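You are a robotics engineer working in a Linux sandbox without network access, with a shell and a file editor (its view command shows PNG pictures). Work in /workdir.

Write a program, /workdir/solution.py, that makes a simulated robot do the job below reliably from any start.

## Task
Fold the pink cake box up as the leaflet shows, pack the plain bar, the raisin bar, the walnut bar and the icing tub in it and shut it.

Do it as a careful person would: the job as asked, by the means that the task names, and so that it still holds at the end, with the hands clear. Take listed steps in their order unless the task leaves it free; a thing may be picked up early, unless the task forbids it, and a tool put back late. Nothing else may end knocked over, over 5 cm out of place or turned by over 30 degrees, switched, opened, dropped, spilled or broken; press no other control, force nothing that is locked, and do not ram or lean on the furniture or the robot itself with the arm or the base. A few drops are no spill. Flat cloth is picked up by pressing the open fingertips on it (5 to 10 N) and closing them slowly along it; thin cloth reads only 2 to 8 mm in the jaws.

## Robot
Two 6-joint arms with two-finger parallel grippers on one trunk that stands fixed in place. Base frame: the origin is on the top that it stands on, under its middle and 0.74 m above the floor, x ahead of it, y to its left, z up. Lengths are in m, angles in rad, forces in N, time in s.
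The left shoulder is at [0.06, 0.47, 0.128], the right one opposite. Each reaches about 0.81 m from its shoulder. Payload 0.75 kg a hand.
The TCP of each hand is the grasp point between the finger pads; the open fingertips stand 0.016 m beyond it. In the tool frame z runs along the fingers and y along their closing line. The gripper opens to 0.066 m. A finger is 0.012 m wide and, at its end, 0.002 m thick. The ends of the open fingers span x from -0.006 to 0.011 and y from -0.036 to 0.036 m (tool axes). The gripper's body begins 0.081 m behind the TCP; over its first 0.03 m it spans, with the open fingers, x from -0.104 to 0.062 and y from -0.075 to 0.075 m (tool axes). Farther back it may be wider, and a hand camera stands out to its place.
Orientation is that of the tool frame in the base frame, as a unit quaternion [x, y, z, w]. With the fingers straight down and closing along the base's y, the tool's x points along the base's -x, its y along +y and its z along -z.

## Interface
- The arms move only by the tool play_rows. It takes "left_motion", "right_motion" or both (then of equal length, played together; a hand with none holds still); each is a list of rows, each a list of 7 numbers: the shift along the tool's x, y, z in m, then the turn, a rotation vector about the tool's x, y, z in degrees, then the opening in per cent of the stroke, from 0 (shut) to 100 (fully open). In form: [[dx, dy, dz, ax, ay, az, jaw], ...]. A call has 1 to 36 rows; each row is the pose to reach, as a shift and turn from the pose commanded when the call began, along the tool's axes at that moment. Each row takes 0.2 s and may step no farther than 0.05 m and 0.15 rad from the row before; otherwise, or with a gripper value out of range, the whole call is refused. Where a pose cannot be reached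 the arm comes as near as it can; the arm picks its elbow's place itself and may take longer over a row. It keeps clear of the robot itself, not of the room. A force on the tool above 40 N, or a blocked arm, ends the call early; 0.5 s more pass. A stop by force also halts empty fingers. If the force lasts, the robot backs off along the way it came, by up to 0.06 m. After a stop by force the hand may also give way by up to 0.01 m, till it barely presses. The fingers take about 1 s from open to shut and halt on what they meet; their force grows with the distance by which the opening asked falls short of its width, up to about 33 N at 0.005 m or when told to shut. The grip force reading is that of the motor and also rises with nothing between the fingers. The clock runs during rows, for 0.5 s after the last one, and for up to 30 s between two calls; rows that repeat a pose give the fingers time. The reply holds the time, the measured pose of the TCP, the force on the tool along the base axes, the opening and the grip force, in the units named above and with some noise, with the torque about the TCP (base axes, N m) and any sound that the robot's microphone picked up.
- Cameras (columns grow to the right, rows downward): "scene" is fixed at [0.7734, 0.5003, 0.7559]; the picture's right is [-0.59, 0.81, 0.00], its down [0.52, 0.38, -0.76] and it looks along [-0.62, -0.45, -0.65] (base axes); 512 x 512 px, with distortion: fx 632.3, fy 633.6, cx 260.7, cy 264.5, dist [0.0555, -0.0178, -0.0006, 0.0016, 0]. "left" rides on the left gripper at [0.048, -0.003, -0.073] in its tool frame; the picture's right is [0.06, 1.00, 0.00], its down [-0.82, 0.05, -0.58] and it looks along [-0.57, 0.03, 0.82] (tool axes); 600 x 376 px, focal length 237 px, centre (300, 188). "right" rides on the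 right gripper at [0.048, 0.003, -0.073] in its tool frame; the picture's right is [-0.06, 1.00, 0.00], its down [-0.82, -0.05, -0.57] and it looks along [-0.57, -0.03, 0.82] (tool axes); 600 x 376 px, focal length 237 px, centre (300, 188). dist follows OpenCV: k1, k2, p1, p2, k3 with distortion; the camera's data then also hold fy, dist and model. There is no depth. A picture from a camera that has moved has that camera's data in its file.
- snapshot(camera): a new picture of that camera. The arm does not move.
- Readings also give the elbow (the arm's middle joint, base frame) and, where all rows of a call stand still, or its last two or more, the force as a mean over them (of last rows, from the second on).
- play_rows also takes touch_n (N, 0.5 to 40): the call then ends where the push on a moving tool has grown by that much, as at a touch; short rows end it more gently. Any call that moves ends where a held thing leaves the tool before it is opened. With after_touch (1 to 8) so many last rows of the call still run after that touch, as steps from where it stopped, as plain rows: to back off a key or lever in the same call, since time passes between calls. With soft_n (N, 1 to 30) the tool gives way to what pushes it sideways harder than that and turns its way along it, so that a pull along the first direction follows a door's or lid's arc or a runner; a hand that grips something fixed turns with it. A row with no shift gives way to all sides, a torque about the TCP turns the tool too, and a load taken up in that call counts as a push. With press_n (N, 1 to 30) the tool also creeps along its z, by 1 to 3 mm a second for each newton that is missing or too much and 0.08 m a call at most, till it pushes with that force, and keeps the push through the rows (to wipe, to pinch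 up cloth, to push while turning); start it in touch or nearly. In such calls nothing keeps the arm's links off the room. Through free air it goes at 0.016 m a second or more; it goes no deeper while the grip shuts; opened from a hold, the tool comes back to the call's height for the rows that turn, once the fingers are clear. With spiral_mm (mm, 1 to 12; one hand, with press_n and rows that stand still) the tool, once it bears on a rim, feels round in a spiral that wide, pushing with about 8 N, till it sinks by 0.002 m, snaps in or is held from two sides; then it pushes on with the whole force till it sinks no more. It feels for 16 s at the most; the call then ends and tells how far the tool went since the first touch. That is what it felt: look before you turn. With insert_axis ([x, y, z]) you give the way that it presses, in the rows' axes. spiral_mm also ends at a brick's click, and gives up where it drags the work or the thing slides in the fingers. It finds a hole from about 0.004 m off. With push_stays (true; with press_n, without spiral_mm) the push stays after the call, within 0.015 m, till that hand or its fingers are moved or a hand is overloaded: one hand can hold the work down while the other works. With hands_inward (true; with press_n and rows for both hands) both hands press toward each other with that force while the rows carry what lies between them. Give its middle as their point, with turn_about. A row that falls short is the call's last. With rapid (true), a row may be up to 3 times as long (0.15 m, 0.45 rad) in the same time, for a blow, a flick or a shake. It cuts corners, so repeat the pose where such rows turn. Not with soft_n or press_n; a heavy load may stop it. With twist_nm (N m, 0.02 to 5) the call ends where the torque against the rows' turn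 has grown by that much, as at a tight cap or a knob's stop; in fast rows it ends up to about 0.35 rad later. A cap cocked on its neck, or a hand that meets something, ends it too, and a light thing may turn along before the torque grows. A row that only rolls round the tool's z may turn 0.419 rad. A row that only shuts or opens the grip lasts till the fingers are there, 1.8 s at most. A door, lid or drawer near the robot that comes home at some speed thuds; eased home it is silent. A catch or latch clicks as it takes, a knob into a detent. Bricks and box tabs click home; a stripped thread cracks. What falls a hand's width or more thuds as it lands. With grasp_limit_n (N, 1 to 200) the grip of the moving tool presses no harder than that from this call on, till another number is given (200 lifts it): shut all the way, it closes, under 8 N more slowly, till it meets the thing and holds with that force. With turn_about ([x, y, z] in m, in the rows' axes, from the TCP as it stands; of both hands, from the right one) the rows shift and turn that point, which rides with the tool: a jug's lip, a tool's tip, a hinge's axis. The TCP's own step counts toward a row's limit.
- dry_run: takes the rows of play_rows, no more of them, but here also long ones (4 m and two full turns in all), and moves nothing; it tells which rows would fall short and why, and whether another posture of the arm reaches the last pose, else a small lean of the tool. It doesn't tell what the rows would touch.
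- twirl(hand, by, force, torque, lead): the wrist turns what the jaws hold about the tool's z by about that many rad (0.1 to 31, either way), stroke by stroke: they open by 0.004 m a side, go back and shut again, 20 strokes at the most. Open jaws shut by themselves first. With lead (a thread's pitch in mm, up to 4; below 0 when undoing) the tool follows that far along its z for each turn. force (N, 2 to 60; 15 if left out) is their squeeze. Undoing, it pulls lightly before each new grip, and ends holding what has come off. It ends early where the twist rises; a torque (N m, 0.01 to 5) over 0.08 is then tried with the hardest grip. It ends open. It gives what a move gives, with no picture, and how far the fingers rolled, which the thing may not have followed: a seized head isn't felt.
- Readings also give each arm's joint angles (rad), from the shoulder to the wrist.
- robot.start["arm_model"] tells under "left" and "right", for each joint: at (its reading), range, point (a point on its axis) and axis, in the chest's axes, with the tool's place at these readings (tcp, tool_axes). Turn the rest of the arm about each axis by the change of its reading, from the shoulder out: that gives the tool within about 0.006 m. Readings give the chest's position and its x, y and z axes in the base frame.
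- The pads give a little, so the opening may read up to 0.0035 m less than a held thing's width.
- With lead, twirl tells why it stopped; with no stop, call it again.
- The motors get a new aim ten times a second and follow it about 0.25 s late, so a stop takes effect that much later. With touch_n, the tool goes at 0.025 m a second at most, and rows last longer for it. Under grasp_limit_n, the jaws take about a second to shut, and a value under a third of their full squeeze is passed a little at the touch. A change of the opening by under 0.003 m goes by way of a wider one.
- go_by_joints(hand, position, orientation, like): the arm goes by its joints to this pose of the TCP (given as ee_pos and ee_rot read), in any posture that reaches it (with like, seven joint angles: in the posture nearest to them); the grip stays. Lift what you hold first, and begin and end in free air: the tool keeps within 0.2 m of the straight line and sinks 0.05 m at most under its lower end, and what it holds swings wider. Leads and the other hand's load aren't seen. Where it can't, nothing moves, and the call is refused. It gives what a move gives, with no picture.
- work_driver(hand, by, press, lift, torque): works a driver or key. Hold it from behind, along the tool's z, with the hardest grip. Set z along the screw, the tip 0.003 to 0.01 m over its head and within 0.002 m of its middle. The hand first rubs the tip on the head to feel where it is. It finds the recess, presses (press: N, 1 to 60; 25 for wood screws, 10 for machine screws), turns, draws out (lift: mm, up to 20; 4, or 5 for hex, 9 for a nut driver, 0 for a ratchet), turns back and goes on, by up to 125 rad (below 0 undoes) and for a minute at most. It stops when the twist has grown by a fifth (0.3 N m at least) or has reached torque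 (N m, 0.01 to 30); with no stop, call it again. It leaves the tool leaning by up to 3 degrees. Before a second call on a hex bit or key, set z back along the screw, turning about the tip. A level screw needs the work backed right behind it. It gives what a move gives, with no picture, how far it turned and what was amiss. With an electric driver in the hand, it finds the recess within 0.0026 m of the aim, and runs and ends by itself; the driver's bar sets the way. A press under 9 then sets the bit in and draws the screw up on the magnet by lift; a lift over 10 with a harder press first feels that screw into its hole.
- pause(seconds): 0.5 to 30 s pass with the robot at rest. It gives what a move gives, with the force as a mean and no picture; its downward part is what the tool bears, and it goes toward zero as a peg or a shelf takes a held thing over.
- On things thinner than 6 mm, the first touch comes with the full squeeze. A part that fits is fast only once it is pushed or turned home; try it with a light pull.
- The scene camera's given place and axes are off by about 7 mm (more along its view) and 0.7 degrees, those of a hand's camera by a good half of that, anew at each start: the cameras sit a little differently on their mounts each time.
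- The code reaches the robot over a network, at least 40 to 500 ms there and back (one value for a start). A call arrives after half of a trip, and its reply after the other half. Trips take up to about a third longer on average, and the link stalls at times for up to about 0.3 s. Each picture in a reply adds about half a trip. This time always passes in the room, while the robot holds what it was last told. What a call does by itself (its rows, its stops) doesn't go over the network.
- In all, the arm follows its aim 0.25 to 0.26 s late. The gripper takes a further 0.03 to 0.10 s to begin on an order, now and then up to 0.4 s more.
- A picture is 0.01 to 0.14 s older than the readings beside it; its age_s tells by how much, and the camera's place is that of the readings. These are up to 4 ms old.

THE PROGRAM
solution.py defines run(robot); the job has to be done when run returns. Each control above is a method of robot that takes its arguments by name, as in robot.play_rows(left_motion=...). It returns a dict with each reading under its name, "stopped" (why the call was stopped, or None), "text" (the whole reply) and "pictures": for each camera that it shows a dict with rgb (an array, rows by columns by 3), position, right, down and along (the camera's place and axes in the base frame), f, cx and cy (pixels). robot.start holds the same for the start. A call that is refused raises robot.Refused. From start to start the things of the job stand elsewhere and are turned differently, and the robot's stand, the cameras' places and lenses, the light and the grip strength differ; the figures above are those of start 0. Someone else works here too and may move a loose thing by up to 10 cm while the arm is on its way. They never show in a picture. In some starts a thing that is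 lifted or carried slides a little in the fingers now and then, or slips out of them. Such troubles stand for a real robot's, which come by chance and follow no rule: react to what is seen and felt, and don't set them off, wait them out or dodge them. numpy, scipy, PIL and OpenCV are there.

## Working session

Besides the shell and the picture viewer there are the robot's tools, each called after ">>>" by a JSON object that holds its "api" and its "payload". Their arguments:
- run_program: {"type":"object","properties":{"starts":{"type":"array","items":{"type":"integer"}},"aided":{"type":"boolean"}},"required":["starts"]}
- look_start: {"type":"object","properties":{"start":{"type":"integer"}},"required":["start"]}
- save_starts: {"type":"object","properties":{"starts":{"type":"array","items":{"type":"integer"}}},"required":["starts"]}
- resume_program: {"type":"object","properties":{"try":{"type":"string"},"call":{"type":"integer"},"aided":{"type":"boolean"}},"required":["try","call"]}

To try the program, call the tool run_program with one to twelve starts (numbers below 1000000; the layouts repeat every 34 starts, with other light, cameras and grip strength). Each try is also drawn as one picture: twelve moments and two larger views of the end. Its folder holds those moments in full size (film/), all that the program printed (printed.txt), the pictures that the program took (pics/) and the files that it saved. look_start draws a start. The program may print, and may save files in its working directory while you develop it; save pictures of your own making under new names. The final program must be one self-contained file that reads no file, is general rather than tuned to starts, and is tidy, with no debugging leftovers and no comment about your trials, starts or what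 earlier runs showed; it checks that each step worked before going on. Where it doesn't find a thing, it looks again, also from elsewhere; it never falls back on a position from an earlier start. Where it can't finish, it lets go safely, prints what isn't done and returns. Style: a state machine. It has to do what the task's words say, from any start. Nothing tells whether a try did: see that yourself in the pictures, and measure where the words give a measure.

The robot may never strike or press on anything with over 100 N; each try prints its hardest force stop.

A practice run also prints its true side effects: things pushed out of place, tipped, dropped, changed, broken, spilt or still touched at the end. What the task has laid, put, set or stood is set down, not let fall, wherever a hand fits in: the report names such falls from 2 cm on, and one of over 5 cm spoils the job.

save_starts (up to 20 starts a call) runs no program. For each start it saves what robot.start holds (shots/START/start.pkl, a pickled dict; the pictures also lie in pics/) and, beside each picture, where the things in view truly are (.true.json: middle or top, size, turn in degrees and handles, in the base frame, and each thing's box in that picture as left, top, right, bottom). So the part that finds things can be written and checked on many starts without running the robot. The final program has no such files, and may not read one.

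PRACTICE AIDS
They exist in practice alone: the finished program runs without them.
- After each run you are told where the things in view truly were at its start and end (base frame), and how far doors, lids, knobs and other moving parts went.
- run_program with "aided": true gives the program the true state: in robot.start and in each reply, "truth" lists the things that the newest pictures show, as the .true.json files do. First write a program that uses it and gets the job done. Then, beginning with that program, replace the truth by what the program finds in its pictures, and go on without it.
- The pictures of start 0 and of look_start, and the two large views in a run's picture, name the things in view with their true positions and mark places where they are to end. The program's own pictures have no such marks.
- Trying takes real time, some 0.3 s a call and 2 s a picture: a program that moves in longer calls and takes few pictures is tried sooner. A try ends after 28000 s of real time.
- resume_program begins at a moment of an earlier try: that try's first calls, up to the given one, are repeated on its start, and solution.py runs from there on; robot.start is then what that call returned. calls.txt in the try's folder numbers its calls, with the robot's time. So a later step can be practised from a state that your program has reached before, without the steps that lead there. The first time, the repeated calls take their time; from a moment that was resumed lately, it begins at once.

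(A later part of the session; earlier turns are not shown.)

```bash
cd /workdir; cat src/p6_steps.py
```

```text
# ---------------------------------------------------------------- the steps

SLOTS = {"plain bar": (-20, -41), "raisin bar": (-20, 41), "walnut bar": (16, -36), "icing tub": (22, 42)}
SIDE_ROLL = ((10, 0), (25, 0), (40, 10), (48, 17), (55, 25), (62, 35), (68, 45), (72, 55), (76, 65), (78, 75), (80, 85),
             (83, 97), (85, 105))  # outer wall, and top and inner wall together


class Steps(Looks):
    """Each step is one attempt; it notes in self.bends the angles that it means to leave the creases at."""

    def __init__(self, robot):
        super().__init__(robot)
        self.bends = {}
        self.packed = {}  # the things in the box, in its frame

    def drag(self, goal):
        """Slide the blank to a place with a fingertip on each side wall."""
        start, arms = self.box.place, list(self.arms.values())
        way = goal - start

        def free(side, x, y):
            ends = [Box(*end).at(x, y * side, 0) for end in (start, goal)]
            return all(end[0] < self.edge - 15 and np.hypot(*end[:2]) > 140
                       and np.hypot(end[0] - 60, end[1] - 470 * side) > 240 for end in ends)

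        flat = self.box.angles["back"] < 20
        options = [(x, y) for y in range(142, 20, -12) for x in ((-6, 45, -45) if flat else (10, -6))]
        spots = {side: next((xy for xy in options if free(side, *xy)), (-6, 20)) for side in SIDES}

        def spot(side, place):
            return Box(*place).at(spots[side][0], spots[side][1] * side, 8)

        def attitude(side, place):
            return Box(*place).axes @ (facing(side, 0, 68) if flat else facing(side, 30, 62))

        for side in SIDES:
            self.enter(side, (spot(side, start), attitude(side, start), 0), (0, 25, 100))
        self.rig.press({arm: arm.still(8) for arm in arms}, 10)
        lead = {arm: arm.pose(arm.aim)[0] - spot(arm.side, start) for arm in arms}
        shares = np.linspace(0, 1, int(np.hypot(*way[:2]) / 5 + abs(way[2]) / 2) + 3)[1:]
        places = [start + way * vec(min(k / 0.7, 1), min(k / 0.7, 1), max(k - 0.2, 0) / 0.8) for k in shares]
        self.rig.press({arm: arm.line([(spot(arm.side, place) + lead[arm], attitude(arm.side, place))
                                       for place in places], 50) for arm in arms}, 10)
        for _ in range(3):
            misses = {arm: (spot(arm.side, goal) - arm.pose()[0]) * (1, 1, 0) for arm in arms}
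            if max(map(np.linalg.norm, misses.values())) < 3:
                break
            self.rig.press({arm: arm.line([(arm.pose(arm.aim)[0] + misses[arm],), (None,)], 4) for arm in arms}, 10)
        self.box = Box(*goal, self.box.angles)
        for side in SIDES:
            self.release(side)

    def slide_tray(self, side, goal):
        """Slide the tray to a place by a finished side wall."""
        def grip(jaw):
            return self.station(side, (0, 93.5, 38), (0, 86, 90), jaw)

        self.enter(side, grip(44), (0, 0, 70))
        self.follow(side, [grip(0)] * 3)
        self.box = Box(*goal, self.box.angles)
        self.follow(side, [grip(0)], 8, 3)
        self.follow(side, [grip(30)] * 2)
        self.leave(side, (0, 0, 30), (0, 20, 110))

    def back_wall(self, more):
        """Tip the blank over the table's edge, slip a finger under the lid, raise it, grip it and overbend the wall."""
        def spatula(wall, lid, jaw):
            point = (ramp(wall, (10, 55), (-126, -145)), ramp(wall, (10, 55), (76, 71)), -jaw / 60)
            attitude = (ramp(wall, (15, 70), (8, -33)), ramp(wall, (15, 60), (30, 0)), ramp(wall, (5, 55), (-50, -90)))
            return self.station(RIGHT, point, attitude, jaw, "lid", {"back": wall, "lid": lid}, (0, 0, -1))

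        def under(x, y):
            return self.station(RIGHT, (x, y, 10.5), (8, 30, -58), STROKE, finger=(0, 0, -1))

        def fold(wall):
            force = vec(sin(wall), 0, cos(wall)) * ramp(wall, (80, 110, 150), (3.5, 5.5, 8))
            return self.pushing(RIGHT, spatula(wall, min(82 - wall, 0), 0), force)

        wall, lid = self.box.angles["back"], self.box.angles["lid"]
        self.bends = {"back": 83, "lid": -40} | {("back ear", side): -24 for side in SIDES}
        if wall < 20:
            self.enter(LEFT, self.station(LEFT, (102, -72, 10), (10, 54, 0)), (0, 20, 70))
            self.follow(LEFT, [self.station(LEFT, (99, -72, -13), (10, 54, 0))], 2.5)
            self.note("seesaw")
            self.enter(RIGHT, under(-129, 135), (0, 0, 120), -1)
            self.follow(RIGHT, [under(-126, 80)], 10)
            self.leave(LEFT, (0, 0, 18), (0, 0, 60))
            self.hold(LEFT, 24, 5, (30, 52, 0), 26)
            self.glance()
            self.track(RIGHT, [under(-126, 78)] * 2, limit=6)
            self.note("held")
            self.follow(RIGHT, [spatula(angle, 0, 60) for angle in range(20, 71, 10)])
        else:
            self.hold(LEFT, 24, 5, (30, 52, 0), 26)
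            tip, hand, _ = spatula(wall, lid, 0)
            self.enter(RIGHT, (tip, hand, 50), (-18, 90, 20), -1)
            self.follow(RIGHT, [spatula(wall, lid, 0)] * 3)
        self.follow(RIGHT, [spatula(75, 0, 4 * (wall < 20))] + [spatula(75, 0, 0)] * 4)
        self.note("gripped")
        if self.arms[RIGHT].width < 0.5:
            raise Setback("the lid is not between the fingers")
        with self.straining():
            self.follow(RIGHT, [fold(angle) for angle in np.linspace(80, 148, 8)])
            self.bear(RIGHT, spatula(159, -77, 0)[0], -UP)
            self.rig.pause(16 + 6 * more)
        self.note("overbent", {"back": 157, "lid": -75})
        self.follow(RIGHT, [spatula(angle, 81 - angle, 0) for angle in (145, 130, 115, 100)]
                    + [self.station(RIGHT, (-145, 71, 0), (-33, 0, -90), 44, "lid", {"back": 94, "lid": -26})])
        self.leave(RIGHT, (-8, 35, 8), (-18, 80, 18), (0, 80, 130))
        self.release(LEFT)

    def front_wall(self, deepest):
        """Come up under the front wall where it hangs over the edge, and push it over."""
        def push(angle):
            radius = ramp(angle, (10, 90), (52, 44))
            gap = ramp(angle, (90, 140), (5, 1.5))
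            point = (61 + radius * cos(angle) + gap * sin(angle), 15, 1 + radius * sin(angle) - gap * cos(angle))
            return self.station(RIGHT, point, (45, ramp(angle, (90, 160), (40, 55)), 0))

        self.bends = {"front": 91} | {("front ear", side): -18 for side in SIDES}
        self.hold(LEFT, -18, 55, (15, 54, 0))
        self.enter(RIGHT, self.station(RIGHT, (135, 15, -18), (45, 40, 0)))
        self.follow(RIGHT, [self.station(RIGHT, (114, 15, -14), (45, 40, 0))] + [push(a) for a in range(15, 76, 15)])
        with self.straining():
            self.track(RIGHT, [push(angle) for angle in (90, 105, 120, 133, 143)], limit=16)
            self.bear(RIGHT, push(deepest)[0], (-sin(deepest), 0, cos(deepest)))
            self.rig.pause(15)
        self.note("overbent", {"front": 152})
        self.follow(RIGHT, [push(a) for a in range(140, 79, -15)])
        self.leave(RIGHT, (15, 10, 10), (30, 30, 80))
        self.release(LEFT)

    def ears(self, side, walls, deepest):
        """Sweep each ear round with one finger while the other keeps its wall upright."""
        def meet(angle, gap=0.0):
            heading, overlap = 30 * (end < 0), ramp(angle, (-40, 0), (19, 11))
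            x = 62.5 + gap - 56.5 * sin(angle) + overlap * (0.52 + heading / 50) + 35 * cos(min(self.box.angles[wall], 91))
            return self.station(side, (end * x, 93.5 + 56.5 * cos(angle) - overlap, 22), (heading, 33, 0))

        def sweep(angle, outside=None):
            heading, radius = ramp(angle, (0, 90), (30, 14)) * (end < 0), ramp(angle, (0, 90, 150), (44, 38, 32))
            x, y = 61 - radius * sin(angle) + 3 * max(cos(angle), 0), 93.5 + radius * cos(angle) + 3 * sin(angle)
            outside = outside or ramp(angle, (15, 75, 110 + heading, 140 + heading / 2), (55, 84, 84, 64))
            jaw = (outside - x) * cos(heading) + max(93.5 - y, 0) * sin(heading)
            return self.station(side, (end * x, y, 22), (heading, 33, 0), np.clip(jaw, 0, STROKE), finger=(-end, 0, 0))

        self.bends = {(wall + " ear", side): 87 for wall in walls}
        self.hold(-side, -8, 25, (20, 62, 0), 26)
        for wall in walls:
            end, start = 1 if wall == "front" else -1, min(self.box.angles[wall + " ear", side] - 4, 0)
            self.enter(side, meet(start, 14), (14, 34, 48))
            self.follow(side, [meet(angle) for angle in np.linspace(start, 0, 4)]
                        + [sweep(angle) for angle in range(15, 121, 15)], 10)
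            lead = self.track(side, [sweep(min(angle, deepest)) for angle in (130, 140, 148, deepest, deepest)])
            self.rig.pause(2)
            self.note("swept")
            self.track(side, [sweep(138, 59), sweep(130, 56), sweep(130, 55)], lead * 0.5)
            self.note("squared")
            self.follow(side, [sweep(120, 62), sweep(105, 66), sweep(90, 72)], 12)
            self.leave(side, (0, 30, 5), (10, 50, 75))
        self.release(-side)

    def side_wall(self, side):
        """Come up under the inner wall's overhanging corner, roll it over the ears and pinch it to the outer wall."""
        def roll(outer, fold):
            angles = {("outer", side): outer, ("top", side): fold / 2, ("inner", side): fold / 2}
            x, radius = ramp(outer, (15, 65), (49, 0)), ramp(fold, (0, 70, 105, 150), (45, 43, 40, 46))
            point = self.on_panel(side, ("inner", side), (x, 157.7 + radius, -3), angles)
            attitude = (ramp(outer, (15, 65), (15, 0)), ramp(outer + fold, (30, 180, 240), (40, 66, 87)), 90)
            outside = ramp(fold, (85, 97, 120, 170), (116, 104, 101, 98))
            jaw = min((outside - point[1]) / sin(attitude[1]), 60) if fold >= 85 else ramp(fold, (20, 55), (0, 60))
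            return self.station(side, point, attitude, max(jaw, 0) * (outer > 50), finger=(0, -1, 0))

        def prop(outer):
            point = (0, 96 + 40 * cos(outer) + 4 * sin(outer), 40 * sin(outer) - 4 * cos(outer))
            return self.station(side, point, (0, ramp(outer, (40, 88), (26, 50)), 90), STROKE, finger=(0, 1, 0))

        def astride(jaw):
            return self.station(side, (0, 93, 13), (0, 87, 90), jaw)

        arm, angles = self.arms[side], self.box.angles
        outer = angles["outer", side]
        self.bends, flat = rolled_angles(side), outer < 25
        if flat or angles["outer", -side] > 25:
            self.hold(-side, -8, 25, (10, 63, 90))
        else:
            self.hold_ear(-side, "front" if angles["front"] < angles["back"] else "back")
        if flat:
            self.enter(side, self.station(side, (51, 232, -20), (15, 40, 90)))
            self.follow(side, [self.station(side, (50, 205, -18), (15, 40, 90))] + [roll(*a) for a in SIDE_ROLL[:3]])
            path = SIDE_ROLL[3:]
        else:
            self.enter(side, prop(min(outer, 80) - 14), (0, 60, 35))
            self.track(side, [prop(angle) for angle in np.linspace(min(outer, 80), 88, 4)])
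            self.note("propped", {("outer", side): 85})
            path = SIDE_ROLL[-2:]
        lead = self.track(side, [roll(*stage) for stage in path])
        self.note("level", {("outer", side): 85, ("top", side): 52, ("inner", side): 52})
        for _ in range(3):
            lead = self.track(side, [roll(*stage) for stage in ((86, 115), (87, 130), (88, 145), (89, 160))], lead)
            with self.straining():
                self.follow(side, [astride(14), astride(0), astride(0), astride(0)])
            self.note("pinched", {("outer", side): 90, ("top", side): 75, ("inner", side): 105})
            if arm.width < 8.5:
                break
            self.follow(side, [roll(89, 160), roll(87, 135), roll(86, 115)])
            lead = (0, 0, 0)
        with self.straining():
            self.rig.play({arm: arm.still(2)}, False, grasp_limit_n=12)
            self.rig.pin(arm, 24)
        self.note("pulled down")
        self.rig.move(arm, (*arm.pose(), 30), (None,), grasp_limit_n=200)
        self.note("open")
        self.leave(side, (0, 0, 52), (0, 50, 110))
        self.release(-side)

    def latch(self, side):
        """Press on a rolled wall's ridge, so that its tabs click into the floor."""
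        self.enter(side, self.station(side, (-8, 90, 66), (0, 88, 0), 20), (0, 10, 60))
        self.rig.pin(self.arms[side], 26)
        self.note("pressed")
        self.release(side)

    def wing(self, side, more):
        """Grip a wing and twist it in, then sweep it on with one finger and pinch it toward the lid."""
        def twist(angle, jaw, back=0.0, lid=-15):
            point = (-118 - 82 * cos(lid + 15) - back * cos(15), 118 + back * sin(15), 82 * sin(lid + 15))
            return self.station(side, point, (-75, 0, -90), jaw, ("wing", side), {"lid": -15, ("wing", side): angle})

        def sweep(angle, lid=-15, gap=0.0, up=0.0):
            x, radius = ramp(angle, (90, 159), (-190, -198)) - up, ramp(angle, (130, 159), (36, 40))
            off = ramp(angle, (90, 159), (5, 1)) + gap
            y, z = 88 + radius * cos(angle) + off * sin(angle), radius * sin(angle) - off * cos(angle)
            lean = 76 * sin(lid + 15)
            return self.fork(side, (x, y, z + lean), (x, min(y, 76) + gap, lean - 1.5 - gap), (0.83, -0.56, 0),
                             "lid", {"lid": -15})

        now, self.bends = self.box.angles["wing", side], {("wing", side): 92, "lid": -31}
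        self.hold(-side, 18, 15, (0, 72, 90))
        if now < 20:
            self.enter(side, twist(now, 56, 0, self.box.angles["lid"]), (-20, 15, 55))
            self.follow(side, [twist(now, 0)] * 3)
            self.note("gripped", {"lid": -15})
            self.follow(side, [twist(angle, 0) for angle in range(14, 113, 14)], 9, 7)
            self.rig.pause(2)
            self.follow(side, [twist(90, 0), twist(70, 0), twist(62, 24)], 9, 7)
            self.note("let go", {("wing", side): 60})
            self.rig.move(self.arms[side], twist(62, 24, 42), sweep(50, -30, 22, 40), sweep(50, -30, 16))
        else:
            self.enter(side, sweep(50, -30, 16), (-20, 25, 55))
        self.follow(side, [sweep(50, -30, 6), sweep(55, -20)])
        self.track(side, [sweep(angle) for angle in (62, 76, 90, 105, 120, 135, 147, 156 + more)])
        self.note("pinched", {("wing", side): 156})
        self.rig.pause(6)
        self.follow(side, [sweep(135, -28), sweep(110, -38), sweep(85, -40, 12)], 12)
        self.leave(side, (-5, 30, 15), (-10, 70, 70))
        self.release(-side)

    def pick(self, name, again):
        """Go down to a thing, looking at it anew on the way, and grip it; gives the hand's lean."""
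        arm, width = self.arms[LEFT], 46 if name == TUB else 40

        def lean():
            return ramp(np.hypot(thing.place[0] - 60, thing.place[1] - 470), (120, 150), (12, 0))

        def over(height):
            return thing.place + height * UP, tool(thing.heading, 90 + lean())

        thing = self.seek(name)
        if name == TUB:
            thing = thing._replace(heading=(-90, -130, -70)[again % 3])
        for _ in range(5):
            self.rig.swing(arm, arm.posture(*over(75)), STROKE)
            thing, off = self.spot(name, thing)
            if off < 20:
                self.rig.reach(arm, (*over(30), width + (20, 12)[again % 2]))
                thing, off = self.spot(name, thing)
                if off < 6:
                    break
                self.rig.move(arm, (arm.pose()[0] + 45 * UP,))
        else:
            raise Setback(f"the {name} does not lie still")
        self.rig.reach(arm, over(4), step=6)
        if again:  # it may have fallen from the board to the table
            self.rig.move(arm, over(-8), (None,), step=4, free=False)
            self.rig.reach(arm, over(4 if arm.pose()[0][2] > 0.65 * BOARD else 4 - BOARD))
        self.rig.move(arm, (None, None, 0), grasp_limit_n=20)
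        self.note("gripped")
        if abs(arm.width - width + 1) > 5:
            raise Setback(f"the {name} is not between the fingers")
        return lean()

    def put_back(self, tip, hand):
        """Set what the left hand holds down where it was taken from."""
        arm = self.arms[LEFT]
        self.rig.move(arm, (arm.pose()[0] * (1, 1, 0) + 80 * UP,), (tip * (1, 1, 0) + 80 * UP, hand), (tip + 20 * UP,))
        self.rig.move(arm, (tip,), step=4)

    def pack(self, name, again):
        """Carry a thing into the box, onto its floor or onto what has strayed into its place.

        Those of the back row are then nudged up to the back wall.
        """
        arm, (x, y) = self.arms[LEFT], SLOTS[name]
        lean, width, taken_from = self.pick(name, again), arm.width, arm.pose()

        def at(x, z, tilt, jaw=0.0):
            hand = self.box.axes @ ry(np.radians(tilt)) @ tool(0 if name == TUB else -90, 90 + lean)
            return self.box.at(x, y, z), hand, jaw

        def in_the_way(other, thing):
            length, (dx, dy, _) = 0 if other == TUB else 18, np.abs(thing.place - (x, y, 0))
            return dx < 36 + length * abs(cos(thing.heading)) and dy < 50 + length * abs(sin(thing.heading))

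        base = 20 * any(in_the_way(*item) for item in self.packed.items())
        tilt = 0 if base or name == TUB else 8 if x < 0 else -4
        self.rig.laden = True
        try:
            low = 44 if self.box.own(taken_from[0])[1] > 140 else 80
            self.rig.move(arm, (taken_from[0] * (1, 1, 0) + low * UP,), step=10)
            self.rig.move(arm, (self.box.at(15, 165, low), at(0, 0, 0)[1]), (self.box.at(15, 155, 78),),
                          (self.box.at(15, 60, 78),), at(x, 72, tilt), at(x, 36 + base, tilt))
            self.rig.reach(arm, at(x, 14 + base, tilt), step=8)
        except Setback:
            if arm.width > width - 8:
                self.put_back(*taken_from)
            raise
        finally:
            self.rig.laden = False
        self.note("low")
        self.rig.move(arm, at(x, 6 + base + abs(tilt) / 3, tilt), step=4)
        self.rig.move(arm, (None, None, width + 8), (None,), grasp_limit_n=200)
        self.note("open")
        if tilt > 0:
            self.follow(LEFT, [at(x + 2, 20, 22, width + 8), at(-39, 22, 26, width + 4)], 5)
            self.rig.move(arm, at(-28, 36, 22, width), at(0, 90, 4, width), step=12)
        else:
            self.rig.move(arm, at(x, 35 + base, tilt, width + 8), at(x, 90, 0, width + 8), step=12)
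        self.rig.move(arm, (self.box.at(20, 150, 105), at(0, 0, 0)[1]), step=30)

    def back_up(self):
        """Stand the left fingertips against the back wall."""
        def behind(gap):
            return self.station(LEFT, (-66 - gap, 38, 26), (-52, 48, -165))

        self.enter(LEFT, behind(20), (-10, 110, 60))
        self.rig.reach(self.arms[LEFT], behind(0), step=5)

    def back_off(self):
        self.leave(LEFT, (-18, 10, 8), (-30, 120, 70))

    def crease(self):
        """Grip the tuck by its corner and roll it and the lid forward, which creases both."""
        def grip(lid, tuck, jaw=0.0):
            return self.station(RIGHT, (-272, 67, 0), (-15, 0, -90), jaw, "tuck", {"lid": lid, "tuck": tuck})

        start = vec(self.box.angles["lid"], self.box.angles["tuck"])
        upright, self.bends = np.maximum(start, (14, 12)), {"lid": 17, "tuck": 46}
        self.enter(RIGHT, grip(*start, 62), (0, 50, 15), -1)
        self.follow(RIGHT, [grip(*start)] * 3)
        self.note("gripped")
        self.follow(RIGHT, [grip(*angles) for angles in np.linspace(start, upright, 5)], 12, 6)
        self.note("half", {"lid": 14, "tuck": 12})
        self.back_up()
        self.follow(RIGHT, [grip(*angles) for angles in np.linspace(upright, (52, 84), 7)], 9, 6)
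        self.note("rolled", {"lid": 52, "tuck": 84})
        self.rig.pause(3)
        self.follow(RIGHT, [grip(42, 70), grip(33, 56), grip(27, 46), grip(27, 46, 40)], 12, 6)
        self.leave(RIGHT, (0, 35, 0), (0, 70, 60))
        self.back_off()

    def shut(self):
        """Straddle the tuck's crease, bend the tuck in behind the front wall and press the lid home."""
        def straddle(lid, tuck, push=0.0, off_lid=0.0, off_tuck=0.0, radius=39):
            self.box.place[:2] = self.box.at(self.box.own(self.arms[LEFT].pose()[0])[0] + 69, 0, 0)[:2]
            angles = {"lid": lid, "tuck": tuck}
            on_lid = self.on_panel(RIGHT, "lid", (-220, -32, -2 - off_lid), angles)
            on_tuck = self.on_panel(RIGHT, "tuck", (-238 - radius, -32, -2 - off_tuck), angles)
            way = np.cross((0, 1, 0), unit(on_tuck - on_lid)) - vec(0, 0.6, 0)
            return *self.fork(RIGHT, on_tuck, on_lid, way), -push * sin(lid), 0, -push * cos(lid)

        def go(lead, *stages):
            return self.track(RIGHT, (straddle(*stage) for stage in stages), lead)

        self.bends = {"lid": 92, "tuck": 88}
        self.back_up()
        lid, tuck = self.box.angles["lid"], self.box.angles["tuck"]
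        low = np.clip(lid, 50, 57)
        self.enter(RIGHT, straddle(lid, tuck, 0, 10, 10)[:3], (-10, 30, 50))
        lead = go((0, 0, 0), *((angle, tuck, 0, 0, 4) for angle in (lid, (lid + low) / 2, low, low)))
        self.note("lowered", {"lid": 50})
        lead = go(lead, (low, tuck + 8, 1.5, 1), (low, 72, 2.7, 3), (low + 1, 88, 3.6, 3), (low + 2, 101, 4.3, 2))
        lead = go(lead, (58, 110, 4.7, 1), (62, 111, 4.7), (66, 111, 4.7))
        self.note("entering", {"lid": 66, "tuck": 111})
        lead = go(lead, (70, 109, 4.7, 0, 0, 35), (74, 106, 4, 0, 0, 28), (77, 101, 2, 0, 0, 20))
        self.note("in", {"lid": 77, "tuck": 100})
        lead = go(lead * 0.5, (80, 97, 0, 0, 10, 15), (85, 93, 0, 0, 13, 18), (89, 90, 0, 0, 12, 18), (92, 88, 0, 0, 12, 18))
        self.note("down")
        go(lead, (92, 88, 0, 0, 5, 18), (92, 88, 0, 0, 0, 18))
        self.note("squared")
        self.rig.pause(5)
        self.leave(RIGHT, (12, 0, 16), (15, 30, 100))
        self.back_off()
```

```bash
cd /workdir; cat src/p7_machine.py; cat dev/lib.py dev/h.py
```

```text
# ---------------------------------------------------------------- the state machine

LIFTING_PLACE = vec(-52, -100, 25)  # x from the table's edge, y, yaw: the lid is clear of the robot's pole
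REGRIPPING_PLACE = vec(-52, -100, 37)
WORKING_PLACE = vec(-30, -95, 0)
PACKING_PLACE = vec(235, -2, 0)  # x from the robot
SIDE_NAMES = {LEFT: "left", RIGHT: "right"}


class Job(Steps):
    """Each state looks at what was last seen, and either makes one more attempt or names the next state."""

    def __init__(self, robot):
        super().__init__(robot)
        self.troubles = (Setback, robot.Refused)
        self.attempts = Counter()
        self.clicks = Counter()
        self.state = "survey"
        self.states = {"survey": self.state_survey, "back wall": self.state_back_wall,
                       "front wall": self.state_front_wall, "ears": self.state_ears,
                       "side walls": self.state_side_walls, "wings": self.state_wings,
                       "packing": self.state_packing, "shutting": self.state_shutting}

    def run(self):
        try:
            while self.state != "done":
                self.state = self.states[self.state]() or self.state
            print("The box is folded, packed and shut.")
        except Failed as failure:
            self.get_clear()
            names = list(self.states)
            print(f"Giving up: {failure}. Not done: {', '.join(names[names.index(self.state):])}.")

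    def get_clear(self):
        for _ in range(3):
            with suppress(*self.troubles):
                self.retreat()
                return

    def tried(self, task, step, *arguments, limit=4):
        """Make one attempt at a task and tell whether it ran through; if not, the hands are drawn clear."""
        if self.attempts[task] >= limit:
            raise Failed(f"could not {task}")
        self.attempts[task] += 1
        try:
            step(*arguments)
            return True
        except self.troubles as trouble:
            print(f"Trying to {task}: {trouble}")
            self.get_clear()
            return False

    def attempt(self, task, step, *arguments, limit=4):
        """Make one attempt at a task, then look at what came of it."""
        before, self.bends = self.box.bent({}), {}
        self.tried(task, step, *arguments, limit=limit)
        expected = self.box.bent(self.bends)
        while not self.tried("look at the box", self.observe, before, expected):
            pass
        del self.attempts["look at the box"]
        self.note(task, None)

    def short(self, hinge, angle, task):
        """Whether a crease is short of an angle; each repeated attempt lets a little more pass."""
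        return self.box.angles[hinge] < angle - 2 * max(self.attempts[task] - 1, 0)

    def astray(self, goal, slack):
        """Whether the box lies off a place by more than a slack at the ends of its side flaps."""
        x, y, yaw = np.abs(self.box.place - goal)
        return x + 205 * sin(yaw) > slack or y > 12

    def line_up(self, place, slack):
        """Bring the box to a place at the table's edge; tells whether it was there already."""
        goal, task = place + vec(self.edge, 0, 0), f"line the box up for the {self.state}"
        if not self.astray(goal, slack + 1.5 * self.attempts[task]):
            return True
        finished = [side for side in SIDES if self.box.rolled(side)]
        self.attempt(task, *((self.slide_tray, finished[0]) if finished else (self.drag,)), goal, limit=8)
        return False

    def at_packing_place(self):
        if not self.astray(PACKING_PLACE, 24):
            return True
        self.attempt("slide the tray to the things", self.slide_tray, LEFT, PACKING_PLACE, limit=8)
        return False

    def state_survey(self):
        if self.tried("find the blank", self.find) and self.tried("survey the blank", self.survey, limit=3):
            return "back wall"
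        return None

    def state_back_wall(self):
        task = "fold the back wall"
        if not self.short("back", 80, task):
            return "front wall"
        if self.line_up(LIFTING_PLACE, 12) if self.box.angles["back"] < 20 else self.line_up(REGRIPPING_PLACE, 20):
            self.attempt(task, self.back_wall, 1.5 * self.attempts[task], limit=6)
        return None

    def state_front_wall(self):
        task = "fold the front wall"
        if not self.short("front", 86, task):
            return "ears"
        if self.line_up(WORKING_PLACE, 8):
            self.attempt(task, self.front_wall, 153 if self.box.angles["front"] > 65 else 147, limit=5)
        return None

    def state_ears(self):
        for side in SIDES:
            task = f"fold the {SIDE_NAMES[side]} ears"
            walls = [wall for wall in ("front", "back") if self.short((wall + " ear", side), 74, task)]
            if walls:
                if self.line_up(WORKING_PLACE, 25):
                    self.attempt(task, self.ears, side, walls, 154 + 2 * min(self.attempts[task], 3), limit=5)
                return None
        return "side walls"

    def state_side_walls(self):
        """A rolled wall holds only once both of its tabs have been heard to click."""
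        for side in SIDES:
            name, clicks = SIDE_NAMES[side], self.rig.clicks
            if self.box.rolled(side):
                if self.clicks[side] >= 2 or self.attempts[f"latch the {name} wall"] >= 3:
                    continue
                self.attempt(f"latch the {name} wall", self.latch, side)
            else:
                self.clicks[side] = 0
                leaning = [wall for wall in ("front", "back") if self.short(wall, 80, "stand the walls up")]
                if leaning and not self.box.rolled(-side) and self.attempts["stand the walls up"] < 3:
                    self.attempt("stand the walls up", self.ears, -side, leaning, 130)
                elif self.box.angles["outer", side] > 25 or self.line_up(WORKING_PLACE, 9):
                    self.attempt(f"roll the {name} wall", self.side_wall, side, limit=6)
            self.clicks[side] += self.rig.clicks - clicks
            return None
        return "wings"

    def state_wings(self):
        if not all(map(self.box.rolled, SIDES)):
            return "side walls"
        for side in SIDES:
            task = f"fold the {SIDE_NAMES[side]} wing"
            if self.short(("wing", side), 86, task):
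                if self.at_packing_place():
                    self.attempt(task, self.wing, side, 4 * (self.box.angles["wing", side] > 70), limit=5)
                return None
        return "packing"

    def state_packing(self):
        if not all(map(self.box.rolled, SIDES)):
            return "side walls"
        for name in SLOTS:
            if name not in self.packed:
                task = f"pack the {name}"
                if self.at_packing_place():
                    self.attempt(task, self.pack, name, self.attempts[task], limit=6)
                    thing = self.in_box(name)
                    if thing:
                        self.packed[name] = thing
                return None
        return "shutting"

    def state_shutting(self):
        """The lid stays down only while the tuck is caught behind the front wall."""
        angles = self.box.angles
        if angles["lid"] > 85:
            return "done"
        if angles["tuck"] > 30 and angles["lid"] > 5:
            self.attempt("shut the lid", self.shut, limit=5)
        elif angles["lid"] > -20 or self.at_packing_place():
            self.attempt("crease the tuck", self.crease)
        return None


def run(robot):
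    Job(robot).run()
"""development: loads src/p*.py into one namespace"""
import glob,pickle,json,sys,os,time
for _f in sorted(glob.glob('/workdir/src/p[0-9]*.py')): exec(compile(open(_f).read(),_f,'exec'))
np.set_printoptions(precision=1,suppress=True,linewidth=170)
def overlay(view,box,name=None,col=(255,255,0)):
    im=cv2.resize(np.ascontiguousarray(view.rgb[...,::-1]),None,fx=2,fy=2,interpolation=cv2.INTER_CUBIC)
    for P in box.outlines().values():
        for a,b in zip(P,np.roll(P,-1,0)):
            Q=a+(b-a)*np.linspace(0,1,12)[:,None]; Q=Q[(Q-view.place)@view.axes[:,2]>15]
            if len(Q)>1: cv2.polylines(im,[np.round((view.project(Q)*2+.5)*8).astype(np.int32)],False,col,1,cv2.LINE_AA,3)
    if name: cv2.imwrite(name,im)
    return im
TN={'front wall':'front','back wall':'back','lid':'lid','tuck flap':'tuck'}
for _n,_s in(('left',-1),('right',1)):
    for _a,_b in(('front ear','front ear'),('back ear','back ear'),('lid wing','wing'),('outer wall','outer'),('wall top','top'),('inner wall','inner')): TN[f'{_n} {_a}']=(_b,_s)
def sn(k): return k if isinstance(k,str) else {'front ear':'fe','back ear':'be','outer':'out','inner':'in'}.get(k[0],k[0])+'+-'[k[1]<0]
class Spy:
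    """counts calls, keeps truth, saves the job's state for resuming"""
    def __init__(s,robot,resume=None):
        s.r=robot; s.start=robot.start; s.Refused=robot.Refused; s.n=0; s.T={}; s.states={}; s.log=[]; s.resume=resume; s.job=None; s.keep(robot.start)
    only=None
    def keep(s,r):
        for t in r.get('truth') or []: s.T[t['name'].replace('pink cake box ','')]=dict(t,n=s.n)
    def __getattr__(s,name):
        def call(**kw):
            s.n+=1; r=getattr(s.r,name)(**kw); s.keep(r)
            if r.get('stopped'): print(f'  STOP[{s.n}]',r['stopped'][:110])
            for k in r:
                if 'out of reach' in k: print(f'  SHORT[{s.n}]',k[:5],str(r[k])[:120])
                if 'sound' in k or 'heard' in k: print(f'  SOUND[{s.n}]',k,r[k])
            if name=='snapshot':
                c=kw['camera']; cv2.imwrite(f'{s.n:03d}_{c}.png',r['pictures'][c]['rgb'][...,::-1])
            s.log.append((s.n,name,{k:v for k,v in r.items() if k not in('pictures','truth','text')},{c:{k:v for k,v in p.items() if k!='rgb'} for c,p in r.get('pictures',{}).items()},s.truebox() if s.T else None,{a.side:a.errors.copy() for a in s.job.arms.values()} if s.job else None,{k:dict(t) for k,t in s.T.items()} if name=='snapshot' else None,(s.job.box.place.copy(),dict(s.job.box.angles),s.job.state,s.job.edge) if s.job and s.job.box and name=='snapshot' else None))
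            return r
        return call
    def attach(s,job):
        s.job=job
        if s.resume:
            st=pickle.load(open(f'/workdir/runs/{s.resume[0]}/state{s.resume[1]}.pkl','rb')); s.n=s.resume[1]
            s.T={**st['T'],**{k:dict(v,n=s.n) for k,v in s.T.items()}}
            for side,d in st['arms'].items(): job.arms[side].__dict__.update(d)
            for k,v in st['job'].items(): setattr(job,k,v)
            job.box=Box(*st['box'][0],st['box'][1]); job.rig.scene_pose=st['scene']; job.packed={k:Thing(*t) for k,t in st.get('packed',{}).items()}
        return job
    def mark(s,tag='',quiet=False):
        j=s.job
        pickle.dump(dict(T=s.T,arms={k:dict(a.__dict__) for k,a in j.arms.items()},box=(j.box.place,j.box.angles),scene=j.rig.scene_pose,packed={k:tuple(t) for k,t in j.packed.items()},
            job={k:v for k,v in j.__dict__.items() if k not in('rig','arms','box','views','troubles','pics','marks','states','talk','packed','budget') and not callable(v)}),open(f'state{s.n}.pkl','wb'))
        pickle.dump(s.log,open('log.pkl','wb')); quiet or print(f'MARK {s.n} {tag}')
    def truebox(s):
        b=s.T['pink cake box']; return vec(b['centre'][0]*1000,b['centre'][1]*1000,wrap(b['yaw']-90,180)),{TN[k]:t['now'] for k,t in s.T.items() if k in TN},b['tilt'],b['centre'][2]*1000
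    def tr(s,tag='',every=False):
        p,A,tilt,z=s.truebox()
        print(f'[{s.n}] {tag} box{p}'+(f' tilt{tilt} z{z:.0f}' if tilt or z>1.5 else ''),' '.join(f"{sn(TN[k])}={t['now']:.0f}" for k,t in s.T.items() if k in TN and (t['n']==s.n or every and t['n']>=s.n-5) and abs(t['now'])>1.5 and (not s.only or sn(TN[k]).rstrip('+-') in s.only)))
    def st(s,arm,tag=''):
        b=s.job.box; p=b.axes.T@(arm.pose()[0]-b.at(0,0,0)); print(f'[{s.n}] {tag} {arm.name[0]} tip{p} F{b.axes.T@arm.force} w{arm.width:.0f}')
    def sync(s):
        p,A,_,_=s.truebox(); s.job.box=Box(*p,A); return s.job.box
class DevJob(Job):
    """vision drives; the truth is only logged"""
    off=np.zeros(3)
    def note(s,tag,*more):
        d=s.rig.robot
        if more and more[0] is None:
            print('==',tag,s.attempts[tag],f"t={s.rig.reply['clock']:.0f}",end=' ')
            if d.T:
                d.tr('',True); p,A,_,_=d.truebox(); fresh={TN[k] for k,t in d.T.items() if k in TN and t['n']>=d.n-5}
                print('   seen',s.box.place-s.off-p,' '.join(f'{sn(k)}={s.box.angles[k]:.0f}/{A[k]:.0f}' for k in fresh if abs(s.box.angles[k]-A[k])>5))
                if 'pack' in tag: items(d)
            else: print(f'[{d.n}]',s.box.place,' '.join(f'{sn(k)}={a:.0f}' for k,a in s.box.angles.items() if abs(a)>3))
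            d.mark('',True)
            if s.rig.reply['clock']>s.budget: raise Failed('dev budget')
            return
        more=[m for m in more if not isinstance(m,dict)]
        if more: print(tag,*more); return
        if s.pics: s.rig.look()
        if d.T and (s.pics or s.talk): d.tr('  '+tag)
        for a in s.arms.values():
            if s.talk and a.pose()[0][2]<170 and np.abs(a.q-s.seen.get(a.side,0)).max()>.006: d.st(a,'   '+tag*(not d.T))
            s.seen[a.side]=a.q
        if s.marks: d.mark('',True)
    pics=marks=talk=False; budget=1650; seen={}
    def survey(s):
        Job.survey(s); d=s.rig.robot
        if d.T: s.off=s.box.place-d.truebox()[0]; print('gauge',s.off,'edge',s.edge)
        d.mark('surveyed')
    def glance(s):
        Job.glance(s); d=s.rig.robot
        if d.T: print('   glance',s.box.place-s.off-d.truebox()[0])
    def told(s,tag,name,t):
        d=s.rig.robot; print(f'   [{d.n}] {tag}',t.place,f'h{t.heading:.0f} s{t.score:.2f}',('err',t.place-s.off*(1,1,0)-item(d,name)[0]) if name in d.T else '')
    def seek(s,name): t=Job.seek(s,name); s.told('seek',name,t); return t
    def spot(s,name,thing): t,off=Job.spot(s,name,thing); s.told('spot',name,t); return t,off
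    def in_box(s,name): t=Job.in_box(s,name); print('   in box',t); return t
def begin(robot,resume=None):
    d=Spy(robot,resume); j=d.attach(DevJob(d)); return d,j,j.rig,j.arms[LEFT],j.arms[RIGHT]
def item(d,name):
    t=d.T[name]; return vec(t['centre'][0]*1000,t['centre'][1]*1000,t['foot_top_z'][0]*1000),(-90 if 'tub' in name else wrap(t['yaw']+90,180)-90)
def items(d):
    b=Box(*d.truebox()[0])
    print('items',' | '.join(f"{n[:3]}{b.axes.T@(1000*vec(*d.T[n]['centre'])-b.at(0,0,0))} y{wrap(d.T[n]['yaw']-90-b.place[2],180):.0f} t{d.T[n]['tilt']}" for n in SLOTS if n in d.T and d.T[n]['n']>=d.n-5))
def whole(robot,resume=None,cls=None,**opts):
    """runs the machine; prints go to out.txt, only a digest to the reply"""
    import traceback,contextlib
    with open('out.txt','w',buffering=1) as f, contextlib.redirect_stdout(f):
        d=Spy(robot,resume); j=d.attach((cls or DevJob)(d)); j.__dict__.update(opts); t0=time.time()
        try:
            if resume: j.observe(j.box,j.box)
            j.run(); end='END'
        except Exception as e: end='FAILED '+repr(e); traceback.print_exc(file=f)
        j.box and d.mark('end')
    print(end,j.state,{k:v for k,v in j.attempts.items() if v>1},f"t={j.rig.reply['clock']:.0f} real {time.time()-t0:.0f}s")
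import sys; sys.path.insert(0,'/workdir/dev')
from lib import *
L=pickle.load(open(f'/workdir/runs/{sys.argv[1]}/log.pkl','rb')); a,b=int(sys.argv[2]),int(sys.argv[3]); side=int(sys.argv[4]); keys=sys.argv[5:]
for n,name,r,cams,tb,err,_,_ in L:
    if a<=n<=b and tb and name!="snapshot":
        arm=Arm(side,r); arm.errors=err[side]; B=Box(*tb[0])
        print(n,name[:5],f"t{r['clock']:.0f}",'tip',B.own(arm.pose()[0]),'F',B.axes.T@arm.force,f'w{arm.width:.0f}',tb[0],' '.join(f'{sn(k)}={v:.0f}' for k,v in tb[1].items() if sn(k) in keys))
```

```bash
cd /workdir; export OMP_NUM_THREADS=1 OPENBLAS_NUM_THREADS=1; head -40 runs/046_start14/out.txt; sed -i 's/in L:/in L:/; s/for n,name,r,cams,tb,err,_,_ in L:/for n,name,r,cams,tb,err,*_ in L:/' dev/h.py; python dev/h.py 046_start14 36 50 -1; python dev/h.py 046_start14 36 50 1
```

```text
survey [1.6 1.1 0.9 0.8 2.4 1.5 0.8 2.2 2.1 0.8 1.3 2.2 2.9 4.4 1.3 1.6]
gauge [-4.4 -0.9  0.4] edge 349.5
MARK 37 surveyed
  STOP[45] stopped in row 5 (right hand): the force on the tool passed its limit at 47 N (the readings are from after the
Trying to line the box up for the back wall: stopped in row 5 (right hand): the force on the tool passed its limit at 47 N (the readings are from after the stop); the commanded pose is now the measured one
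== line the box up for the back wall 1 t=155 [54]  box[198. -50.  -5.] 
   seen [-0.8  0.6 -0.3] 
  STOP[62] stopped in row 6 (right hand): the force on the tool passed its limit at 44 N (the readings are from after the
Trying to line the box up for the back wall: stopped in row 6 (right hand): the force on the tool passed its limit at 44 N (the readings are from after the stop); the commanded pose is now the measured one
== line the box up for the back wall 2 t=201 [71]  box[197. -46.  -5.] 
   seen [-0.4  0.4  0. ] 
  STOP[81] stopped in row 6 (right hand): the force on the tool passed its limit at 49 N (the readings are from after the
Trying to line the box up for the back wall: stopped in row 6 (right hand): the force on the tool passed its limit at 49 N (the readings are from after the stop); the commanded pose is now the measured one
== line the box up for the back wall 3 t=251 [90]  box[201. -45.  -4.] 
   seen [-1.1 -0.2 -0.5] 
  STOP[96] stopped in row 6 (right hand): the force on the tool passed its limit at 54 N (the readings are from after the
Trying to line the box up for the back wall: stopped in row 6 (right hand): the force on the tool passed its limit at 54 N (the readings are from after the stop); the commanded pose is now the measured one
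== line the box up for the back wall 4 t=294 [105]  box[201. -47.  -5.] 
   seen [-1.2 -0.   0.1] 
  STOP[114] stopped in row 6 (right hand): the force on the tool passed its limit at 48 N (the readings are from after the
Trying to line the box up for the back wall: stopped in row 6 (right hand): the force on the tool passed its limit at 48 N (the readings are from after the stop); the commanded pose is now the measured one
== line the box up for the back wall 5 t=342 [123]  box[202. -48.  -4.] 
   seen [-0.3  0.3 -0.5] 
  STOP[132] stopped in row 6 (right hand): the force on the tool passed its limit at 45 N (the readings are from after the
Trying to line the box up for the back wall: stopped in row 6 (right hand): the force on the tool passed its limit at 45 N (the readings are from after the stop); the commanded pose is now the measured one
== line the box up for the back wall 6 t=391 [141]  box[202. -46.  -4.] 
   seen [-0.9  0.5 -0.2] 
  STOP[147] stopped in row 6 (right hand): the force on the tool passed its limit at 51 N (the readings are from after the
Trying to line the box up for the back wall: stopped in row 6 (right hand): the force on the tool passed its limit at 51 N (the readings are from after the stop); the commanded pose is now the measured one
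== line the box up for the back wall 7 t=433 [156]  box[204. -47.  -4.] 
   seen [-0.7  0.4 -0.5] 
  STOP[164] stopped in row 5 (right hand): the force on the tool passed its limit at 50 N (the readings are from after the
Trying to line the box up for the back wall: stopped in row 5 (right hand): the force on the tool passed its limit at 50 N (the readings are from after the stop); the commanded pose is now the measured one
== line the box up for the back wall 8 t=480 [173]  box[204. -47.  -5.] 
   seen [-0.2 -0.2  0.1] 
Giving up: could not line the box up for the back wall. Not done: back wall, front wall, ears, side walls, wings, packing, shutting.
MARK 173 end
36 play_ t108 tip [ 117.9 -554.8  293.2] F [-0.4 -0.   0.5] w66 [195. -48.  -6.] 
38 play_ t117 tip [ -45.5 -170.2  112. ] F [0.8 0.9 1.8] w0 [195. -48.  -6.] 
39 play_ t119 tip [ -47.2 -145.3    3.4] F [-0.4 -1.6  5.1] w0 [195. -48.  -6.] 
40 play_ t121 tip [ -48.2 -146.     8.7] F [ 0.4  1.  -2.3] w0 [195. -48.  -6.] 
41 play_ t122 tip [ -49.  -141.1    8.7] F [-0.6 -3.7  0.8] w0 [195. -48.  -6.] 
42 play_ t124 tip [ -48.2 -144.5    7.4] F [-0.4 -0.4 -1.1] w0 [195. -48.  -6.] 
43 play_ t129 tip [ -48.  -143.6    8.2] F [ 0.1  0.1 -1.3] w0 [195. -48.  -6.] 
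44 play_ t132 tip [ -48.  -143.6    8.2] F [-0.1 -0.1 -0.5] w0 [195. -48.  -6.] 
45 play_ t134 tip [ -48.2 -137.7    3.8] F [ 0.1 -0.2  1.7] w0 [195. -50.  -6.] 
46 play_ t137 tip [ -54.2 -154.1   50.1] F [-0.7 -0.5 -2.1] w14 [198. -50.  -5.] 
47 play_ t140 tip [ -53.2 -155.8  160.4] F [-0.1 -0.  -1.9] w14 [198. -50.  -5.] 
48 play_ t143 tip [ -53.2 -155.6  161.5] F [ 0.6 -0.1 -1.5] w14 [198. -50.  -5.] 
49 play_ t145 tip [ -53.2 -155.6  161.5] F [-0.7  0.6 -1. ] w14 [198. -50.  -5.] 
50 play_ t147 tip [  20.1 -175.5  188.8] F [-1.5 -1.3 -1.2] w66 [198. -50.  -5.] 
36 play_ t108 tip [ -3.5 648.9 291.8] F [1.6 1.6 2.2] w66 [195. -48.  -6.] 
38 play_ t117 tip [ -5.9 649.  290.4] F [1.1 1.9 0.4] w66 [195. -48.  -6.] 
39 play_ t119 tip [ -5.6 648.6 290.4] F [1.9 0.9 1.3] w66 [195. -48.  -6.] 
40 play_ t121 tip [ -5.9 648.4 290.9] F [1.9 1.5 1.1] w66 [195. -48.  -6.] 
41 play_ t122 tip [ -5.9 648.4 290.9] F [1.2 1.5 1.1] w66 [195. -48.  -6.] 
42 play_ t124 tip [ -5.9 648.4 290.9] F [1.3 1.1 0.8] w66 [195. -48.  -6.] 
43 play_ t129 tip [-12.2 163.7 108.4] F [-0.2 -1.   2. ] w0 [195. -48.  -6.] 
44 play_ t132 tip [-10.4 140.6   7.7] F [ 0.9 -0.5  2.3] w0 [195. -48.  -6.] 
45 play_ t134 tip [ -9.8 140.8   2.9] F [-1.7  3.4  6.3] w0 [195. -50.  -6.] 
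46 play_ t137 tip [ -9.4 140.7   3.2] F [-0.3  0.2  1.5] w0 [198. -50.  -5.] 
47 play_ t140 tip [ -9.4 140.7   3.2] F [-0.1  0.2  2. ] w0 [198. -50.  -5.] 
48 play_ t143 tip [ -7.4 157.6  54.4] F [ 1.8 -2.6 -1. ] w14 [198. -50.  -5.] 
49 play_ t145 tip [ -9.7 158.1 161.8] F [-0.  -0.7 -3. ] w14 [198. -50.  -5.] 
50 play_ t147 tip [-12.  191.1 191.3] F [ 1.1 -1.9  1. ] w66 [198. -50.  -5.] 
```

```bash
cd /workdir; export OMP_NUM_THREADS=1 OPENBLAS_NUM_THREADS=1; for s in 0 2 3 5 7 8 10 19 23 24 29; do echo "--- $s"; grep -n -E "MARK|STOP|line the box up for the back" runs/046_start$s/out.txt | grep -v Trying | cut -c1-130 | head -14; done
```

```text
--- 0
3:MARK 37 surveyed
4:== line the box up for the back wall 1 t=137 [54]  box[299. -98.  26.] 
45:  STOP[208] stopped in row 1 (left hand): the held thing left the tool; the commanded pose is now the measured one
119:  STOP[428] stopped in row 12 (left hand): the held thing left the tool; the commanded pose is now the measured one
186:MARK 572 end
--- 2
3:MARK 37 surveyed
4:== line the box up for the back wall 1 t=140 [59]  box[298. -96.  26.] 
176:MARK 569 end
--- 3
3:MARK 37 surveyed
4:== line the box up for the back wall 1 t=142 [59]  box[293. -95.  27.] 
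18:  STOP[82] stopped in row 5 (left hand): the force on the tool passed its limit at 43 N (the readings are from after the 
22:== line the box up for the back wall 2 t=292 [112]  box[298. -97.  33.] wing-=-31 lid=4
59:  STOP[279] stopped in row 1 (left hand): the held thing left the tool; the commanded pose is now the measured one
70:  STOP[311] stopped in row 1 (left hand): the force on the tool passed its limit at 40 N (the readings are from after the 
200:MARK 654 end
--- 5
5:MARK 73 surveyed
6:== line the box up for the back wall 1 t=246 [93]  box[292. -98.  25.] 
32:  STOP[198] stopped in row 1 (left hand): the force on the tool passed its limit at 40 N (the readings are from after the 
45:  STOP[239] stopped in row 1 (right hand): the held thing left the tool; the commanded pose is now the measured one
66:  STOP[317] stopped in row 2 (right hand): the held thing left the tool; the commanded pose is now the measured one
148:  STOP[536] stopped in row 5 (left hand): the force on the tool passed its limit at 51 N (the readings are from after the 
157:  STOP[554] stopped in row 5 (left hand): the force on the tool passed its limit at 41 N (the readings are from after the 
211:MARK 681 end
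--- 7
3:MARK 37 surveyed
4:== line the box up for the back wall 1 t=138 [57]  box[ 292. -107.   22.] 
6:== line the box up for the back wall 2 t=177 [73]  box[302. -99.  25.] 
48:  STOP[245] stopped in row 1 (left hand): the held thing left the tool; the commanded pose is now the measured one
177:MARK 581 end
--- 8
3:MARK 37 surveyed
4:== line the box up for the back wall 1 t=141 [59]  box[ 231. -102.   20.] 
6:== line the box up for the back wall 2 t=179 [74]  box[249. -98.  25.] 
60:  STOP[280] stopped in row 12 (right hand): the force on the tool passed its limit at 42 N (the readings are from after th
114:  STOP[479] stopped in row 2 (right hand): the force on the tool passed its limit at 43 N (the readings are from after the
134:  STOP[525] stopped in row 12 (right hand): the held thing left the tool; the commanded pose is now the measured one
148:  STOP[568] stopped in row 4 (right hand): the held thing left the tool; the commanded pose is now the measured one
153:  STOP[572] stopped in row 11 (right hand): the held thing left the tool; the commanded pose is now the measured one
166:  STOP[617] stopped in row 3 (right hand): the held thing left the tool; the commanded pose is now the measured one
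167:  STOP[618] stopped in row 1 (right hand): the held thing left the tool; the commanded pose is now the measured one
171:  STOP[623] stopped in row 2 (right hand): the held thing left the tool; the commanded pose is now the measured one
172:  STOP[624] stopped in row 1 (right hand): the held thing left the tool; the commanded pose is now the measured one
173:  STOP[627] stopped in row 2 (right hand): the held thing left the tool; the commanded pose is now the measured one
183:  STOP[647] stopped in row 1 (right hand): the force on the tool passed its limit at 42 N (the readings are from after the
--- 10
3:MARK 37 surveyed
4:== line the box up for the back wall 1 t=149 [59]  box[249. -93.  26.] 
47:  STOP[216] stopped in row 1 (left hand): the held thing left the tool; the commanded pose is now the measured one
176:MARK 540 end
--- 19
3:MARK 37 surveyed
4:  STOP[47] stopped in row 6 (right hand): the force on the tool passed its limit at 49 N (the readings are from after the
6:== line the box up for the back wall 1 t=130 [56]  box[ 135. -133.   15.] 
8:  STOP[64] stopped in row 5 (right hand): the force on the tool passed its limit at 46 N (the readings are from after the
10:== line the box up for the back wall 2 t=171 [73]  box[ 135. -132.   14.] 
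12:  STOP[80] stopped in row 6 (right hand): the force on the tool passed its limit at 44 N (the readings are from after the
14:== line the box up for the back wall 3 t=211 [89]  box[ 136. -129.   13.] 
16:  STOP[97] stopped in row 6 (right hand): the force on the tool passed its limit at 46 N (the readings are from after the
18:== line the box up for the back wall 4 t=252 [106]  box[ 135. -130.   13.] 
20:  STOP[116] stopped in row 5 (right hand): the force on the tool passed its limit at 47 N (the readings are from after the
22:== line the box up for the back wall 5 t=295 [125]  box[ 135. -130.   13.] 
24:== line the box up for the back wall 6 t=346 [146]  box[250. -98.  24.] 
204:MARK 658 end
--- 23
3:MARK 37 surveyed
4:== line the box up for the back wall 1 t=135 [55]  box[302. -92.  25.] 
53:  STOP[232] stopped in row 1 (left hand): the held thing left the tool; the commanded pose is now the measured one
183:MARK 554 end
--- 24
3:MARK 37 surveyed
4:  STOP[44] stopped in row 5 (right hand): the force on the tool passed its limit at 52 N (the readings are from after the
6:== line the box up for the back wall 1 t=149 [53]  box[ 177. -122.    1.] 
8:  STOP[59] stopped in row 5 (right hand): the force on the tool passed its limit at 48 N (the readings are from after the
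10:== line the box up for the back wall 2 t=192 [68]  box[ 179. -124.    0.] 
12:  STOP[74] stopped in row 5 (right hand): the force on the tool passed its limit at 50 N (the readings are from after the
14:== line the box up for the back wall 3 t=235 [83]  box[ 180. -126.   -2.] 
16:  STOP[90] stopped in row 5 (right hand): the force on the tool passed its limit at 61 N (the readings are from after the
18:== line the box up for the back wall 4 t=279 [99]  box[ 177. -124.   -1.] 
20:  STOP[107] stopped in row 4 (right hand): the force on the tool passed its limit at 47 N (the readings are from after the
22:== line the box up for the back wall 5 t=324 [116]  box[ 178. -123.   -1.] 
24:== line the box up for the back wall 6 t=383 [138]  box[ 237. -104.   18.] 
26:== line the box up for the back wall 7 t=432 [156]  box[ 250. -103.   25.] 
70:  STOP[329] stopped in row 1 (left hand): the held thing left the tool; the commanded pose is now the measured one
--- 29
3:MARK 37 surveyed
4:  STOP[46] stopped in row 4 (right hand): the force on the tool passed its limit at 40 N (the readings are from after the
6:== line the box up for the back wall 1 t=129 [55]  box[ 233. -122.  -23.] 
8:  STOP[64] stopped in row 6 (right hand): the force on the tool passed its limit at 40 N (the readings are from after the
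10:== line the box up for the back wall 2 t=168 [73]  box[ 235. -119.  -22.] 
12:== line the box up for the back wall 3 t=220 [96]  box[ 297. -101.   27.] 
26:  STOP[121] stopped in row 11 (left hand): the force on the tool passed its limit at 43 N (the readings are from after the
30:== line the box up for the back wall 4 t=364 [149]  box[301. -95.  36.] back=56 lid=-24 be-=2 wing-=-42
58:  STOP[273] stopped in row 1 (right hand): the held thing left the tool; the commanded pose is now the measured one
69:  STOP[308] stopped in row 1 (left hand): the held thing left the tool; the commanded pose is now the measured one
153:MARK 589 end
```

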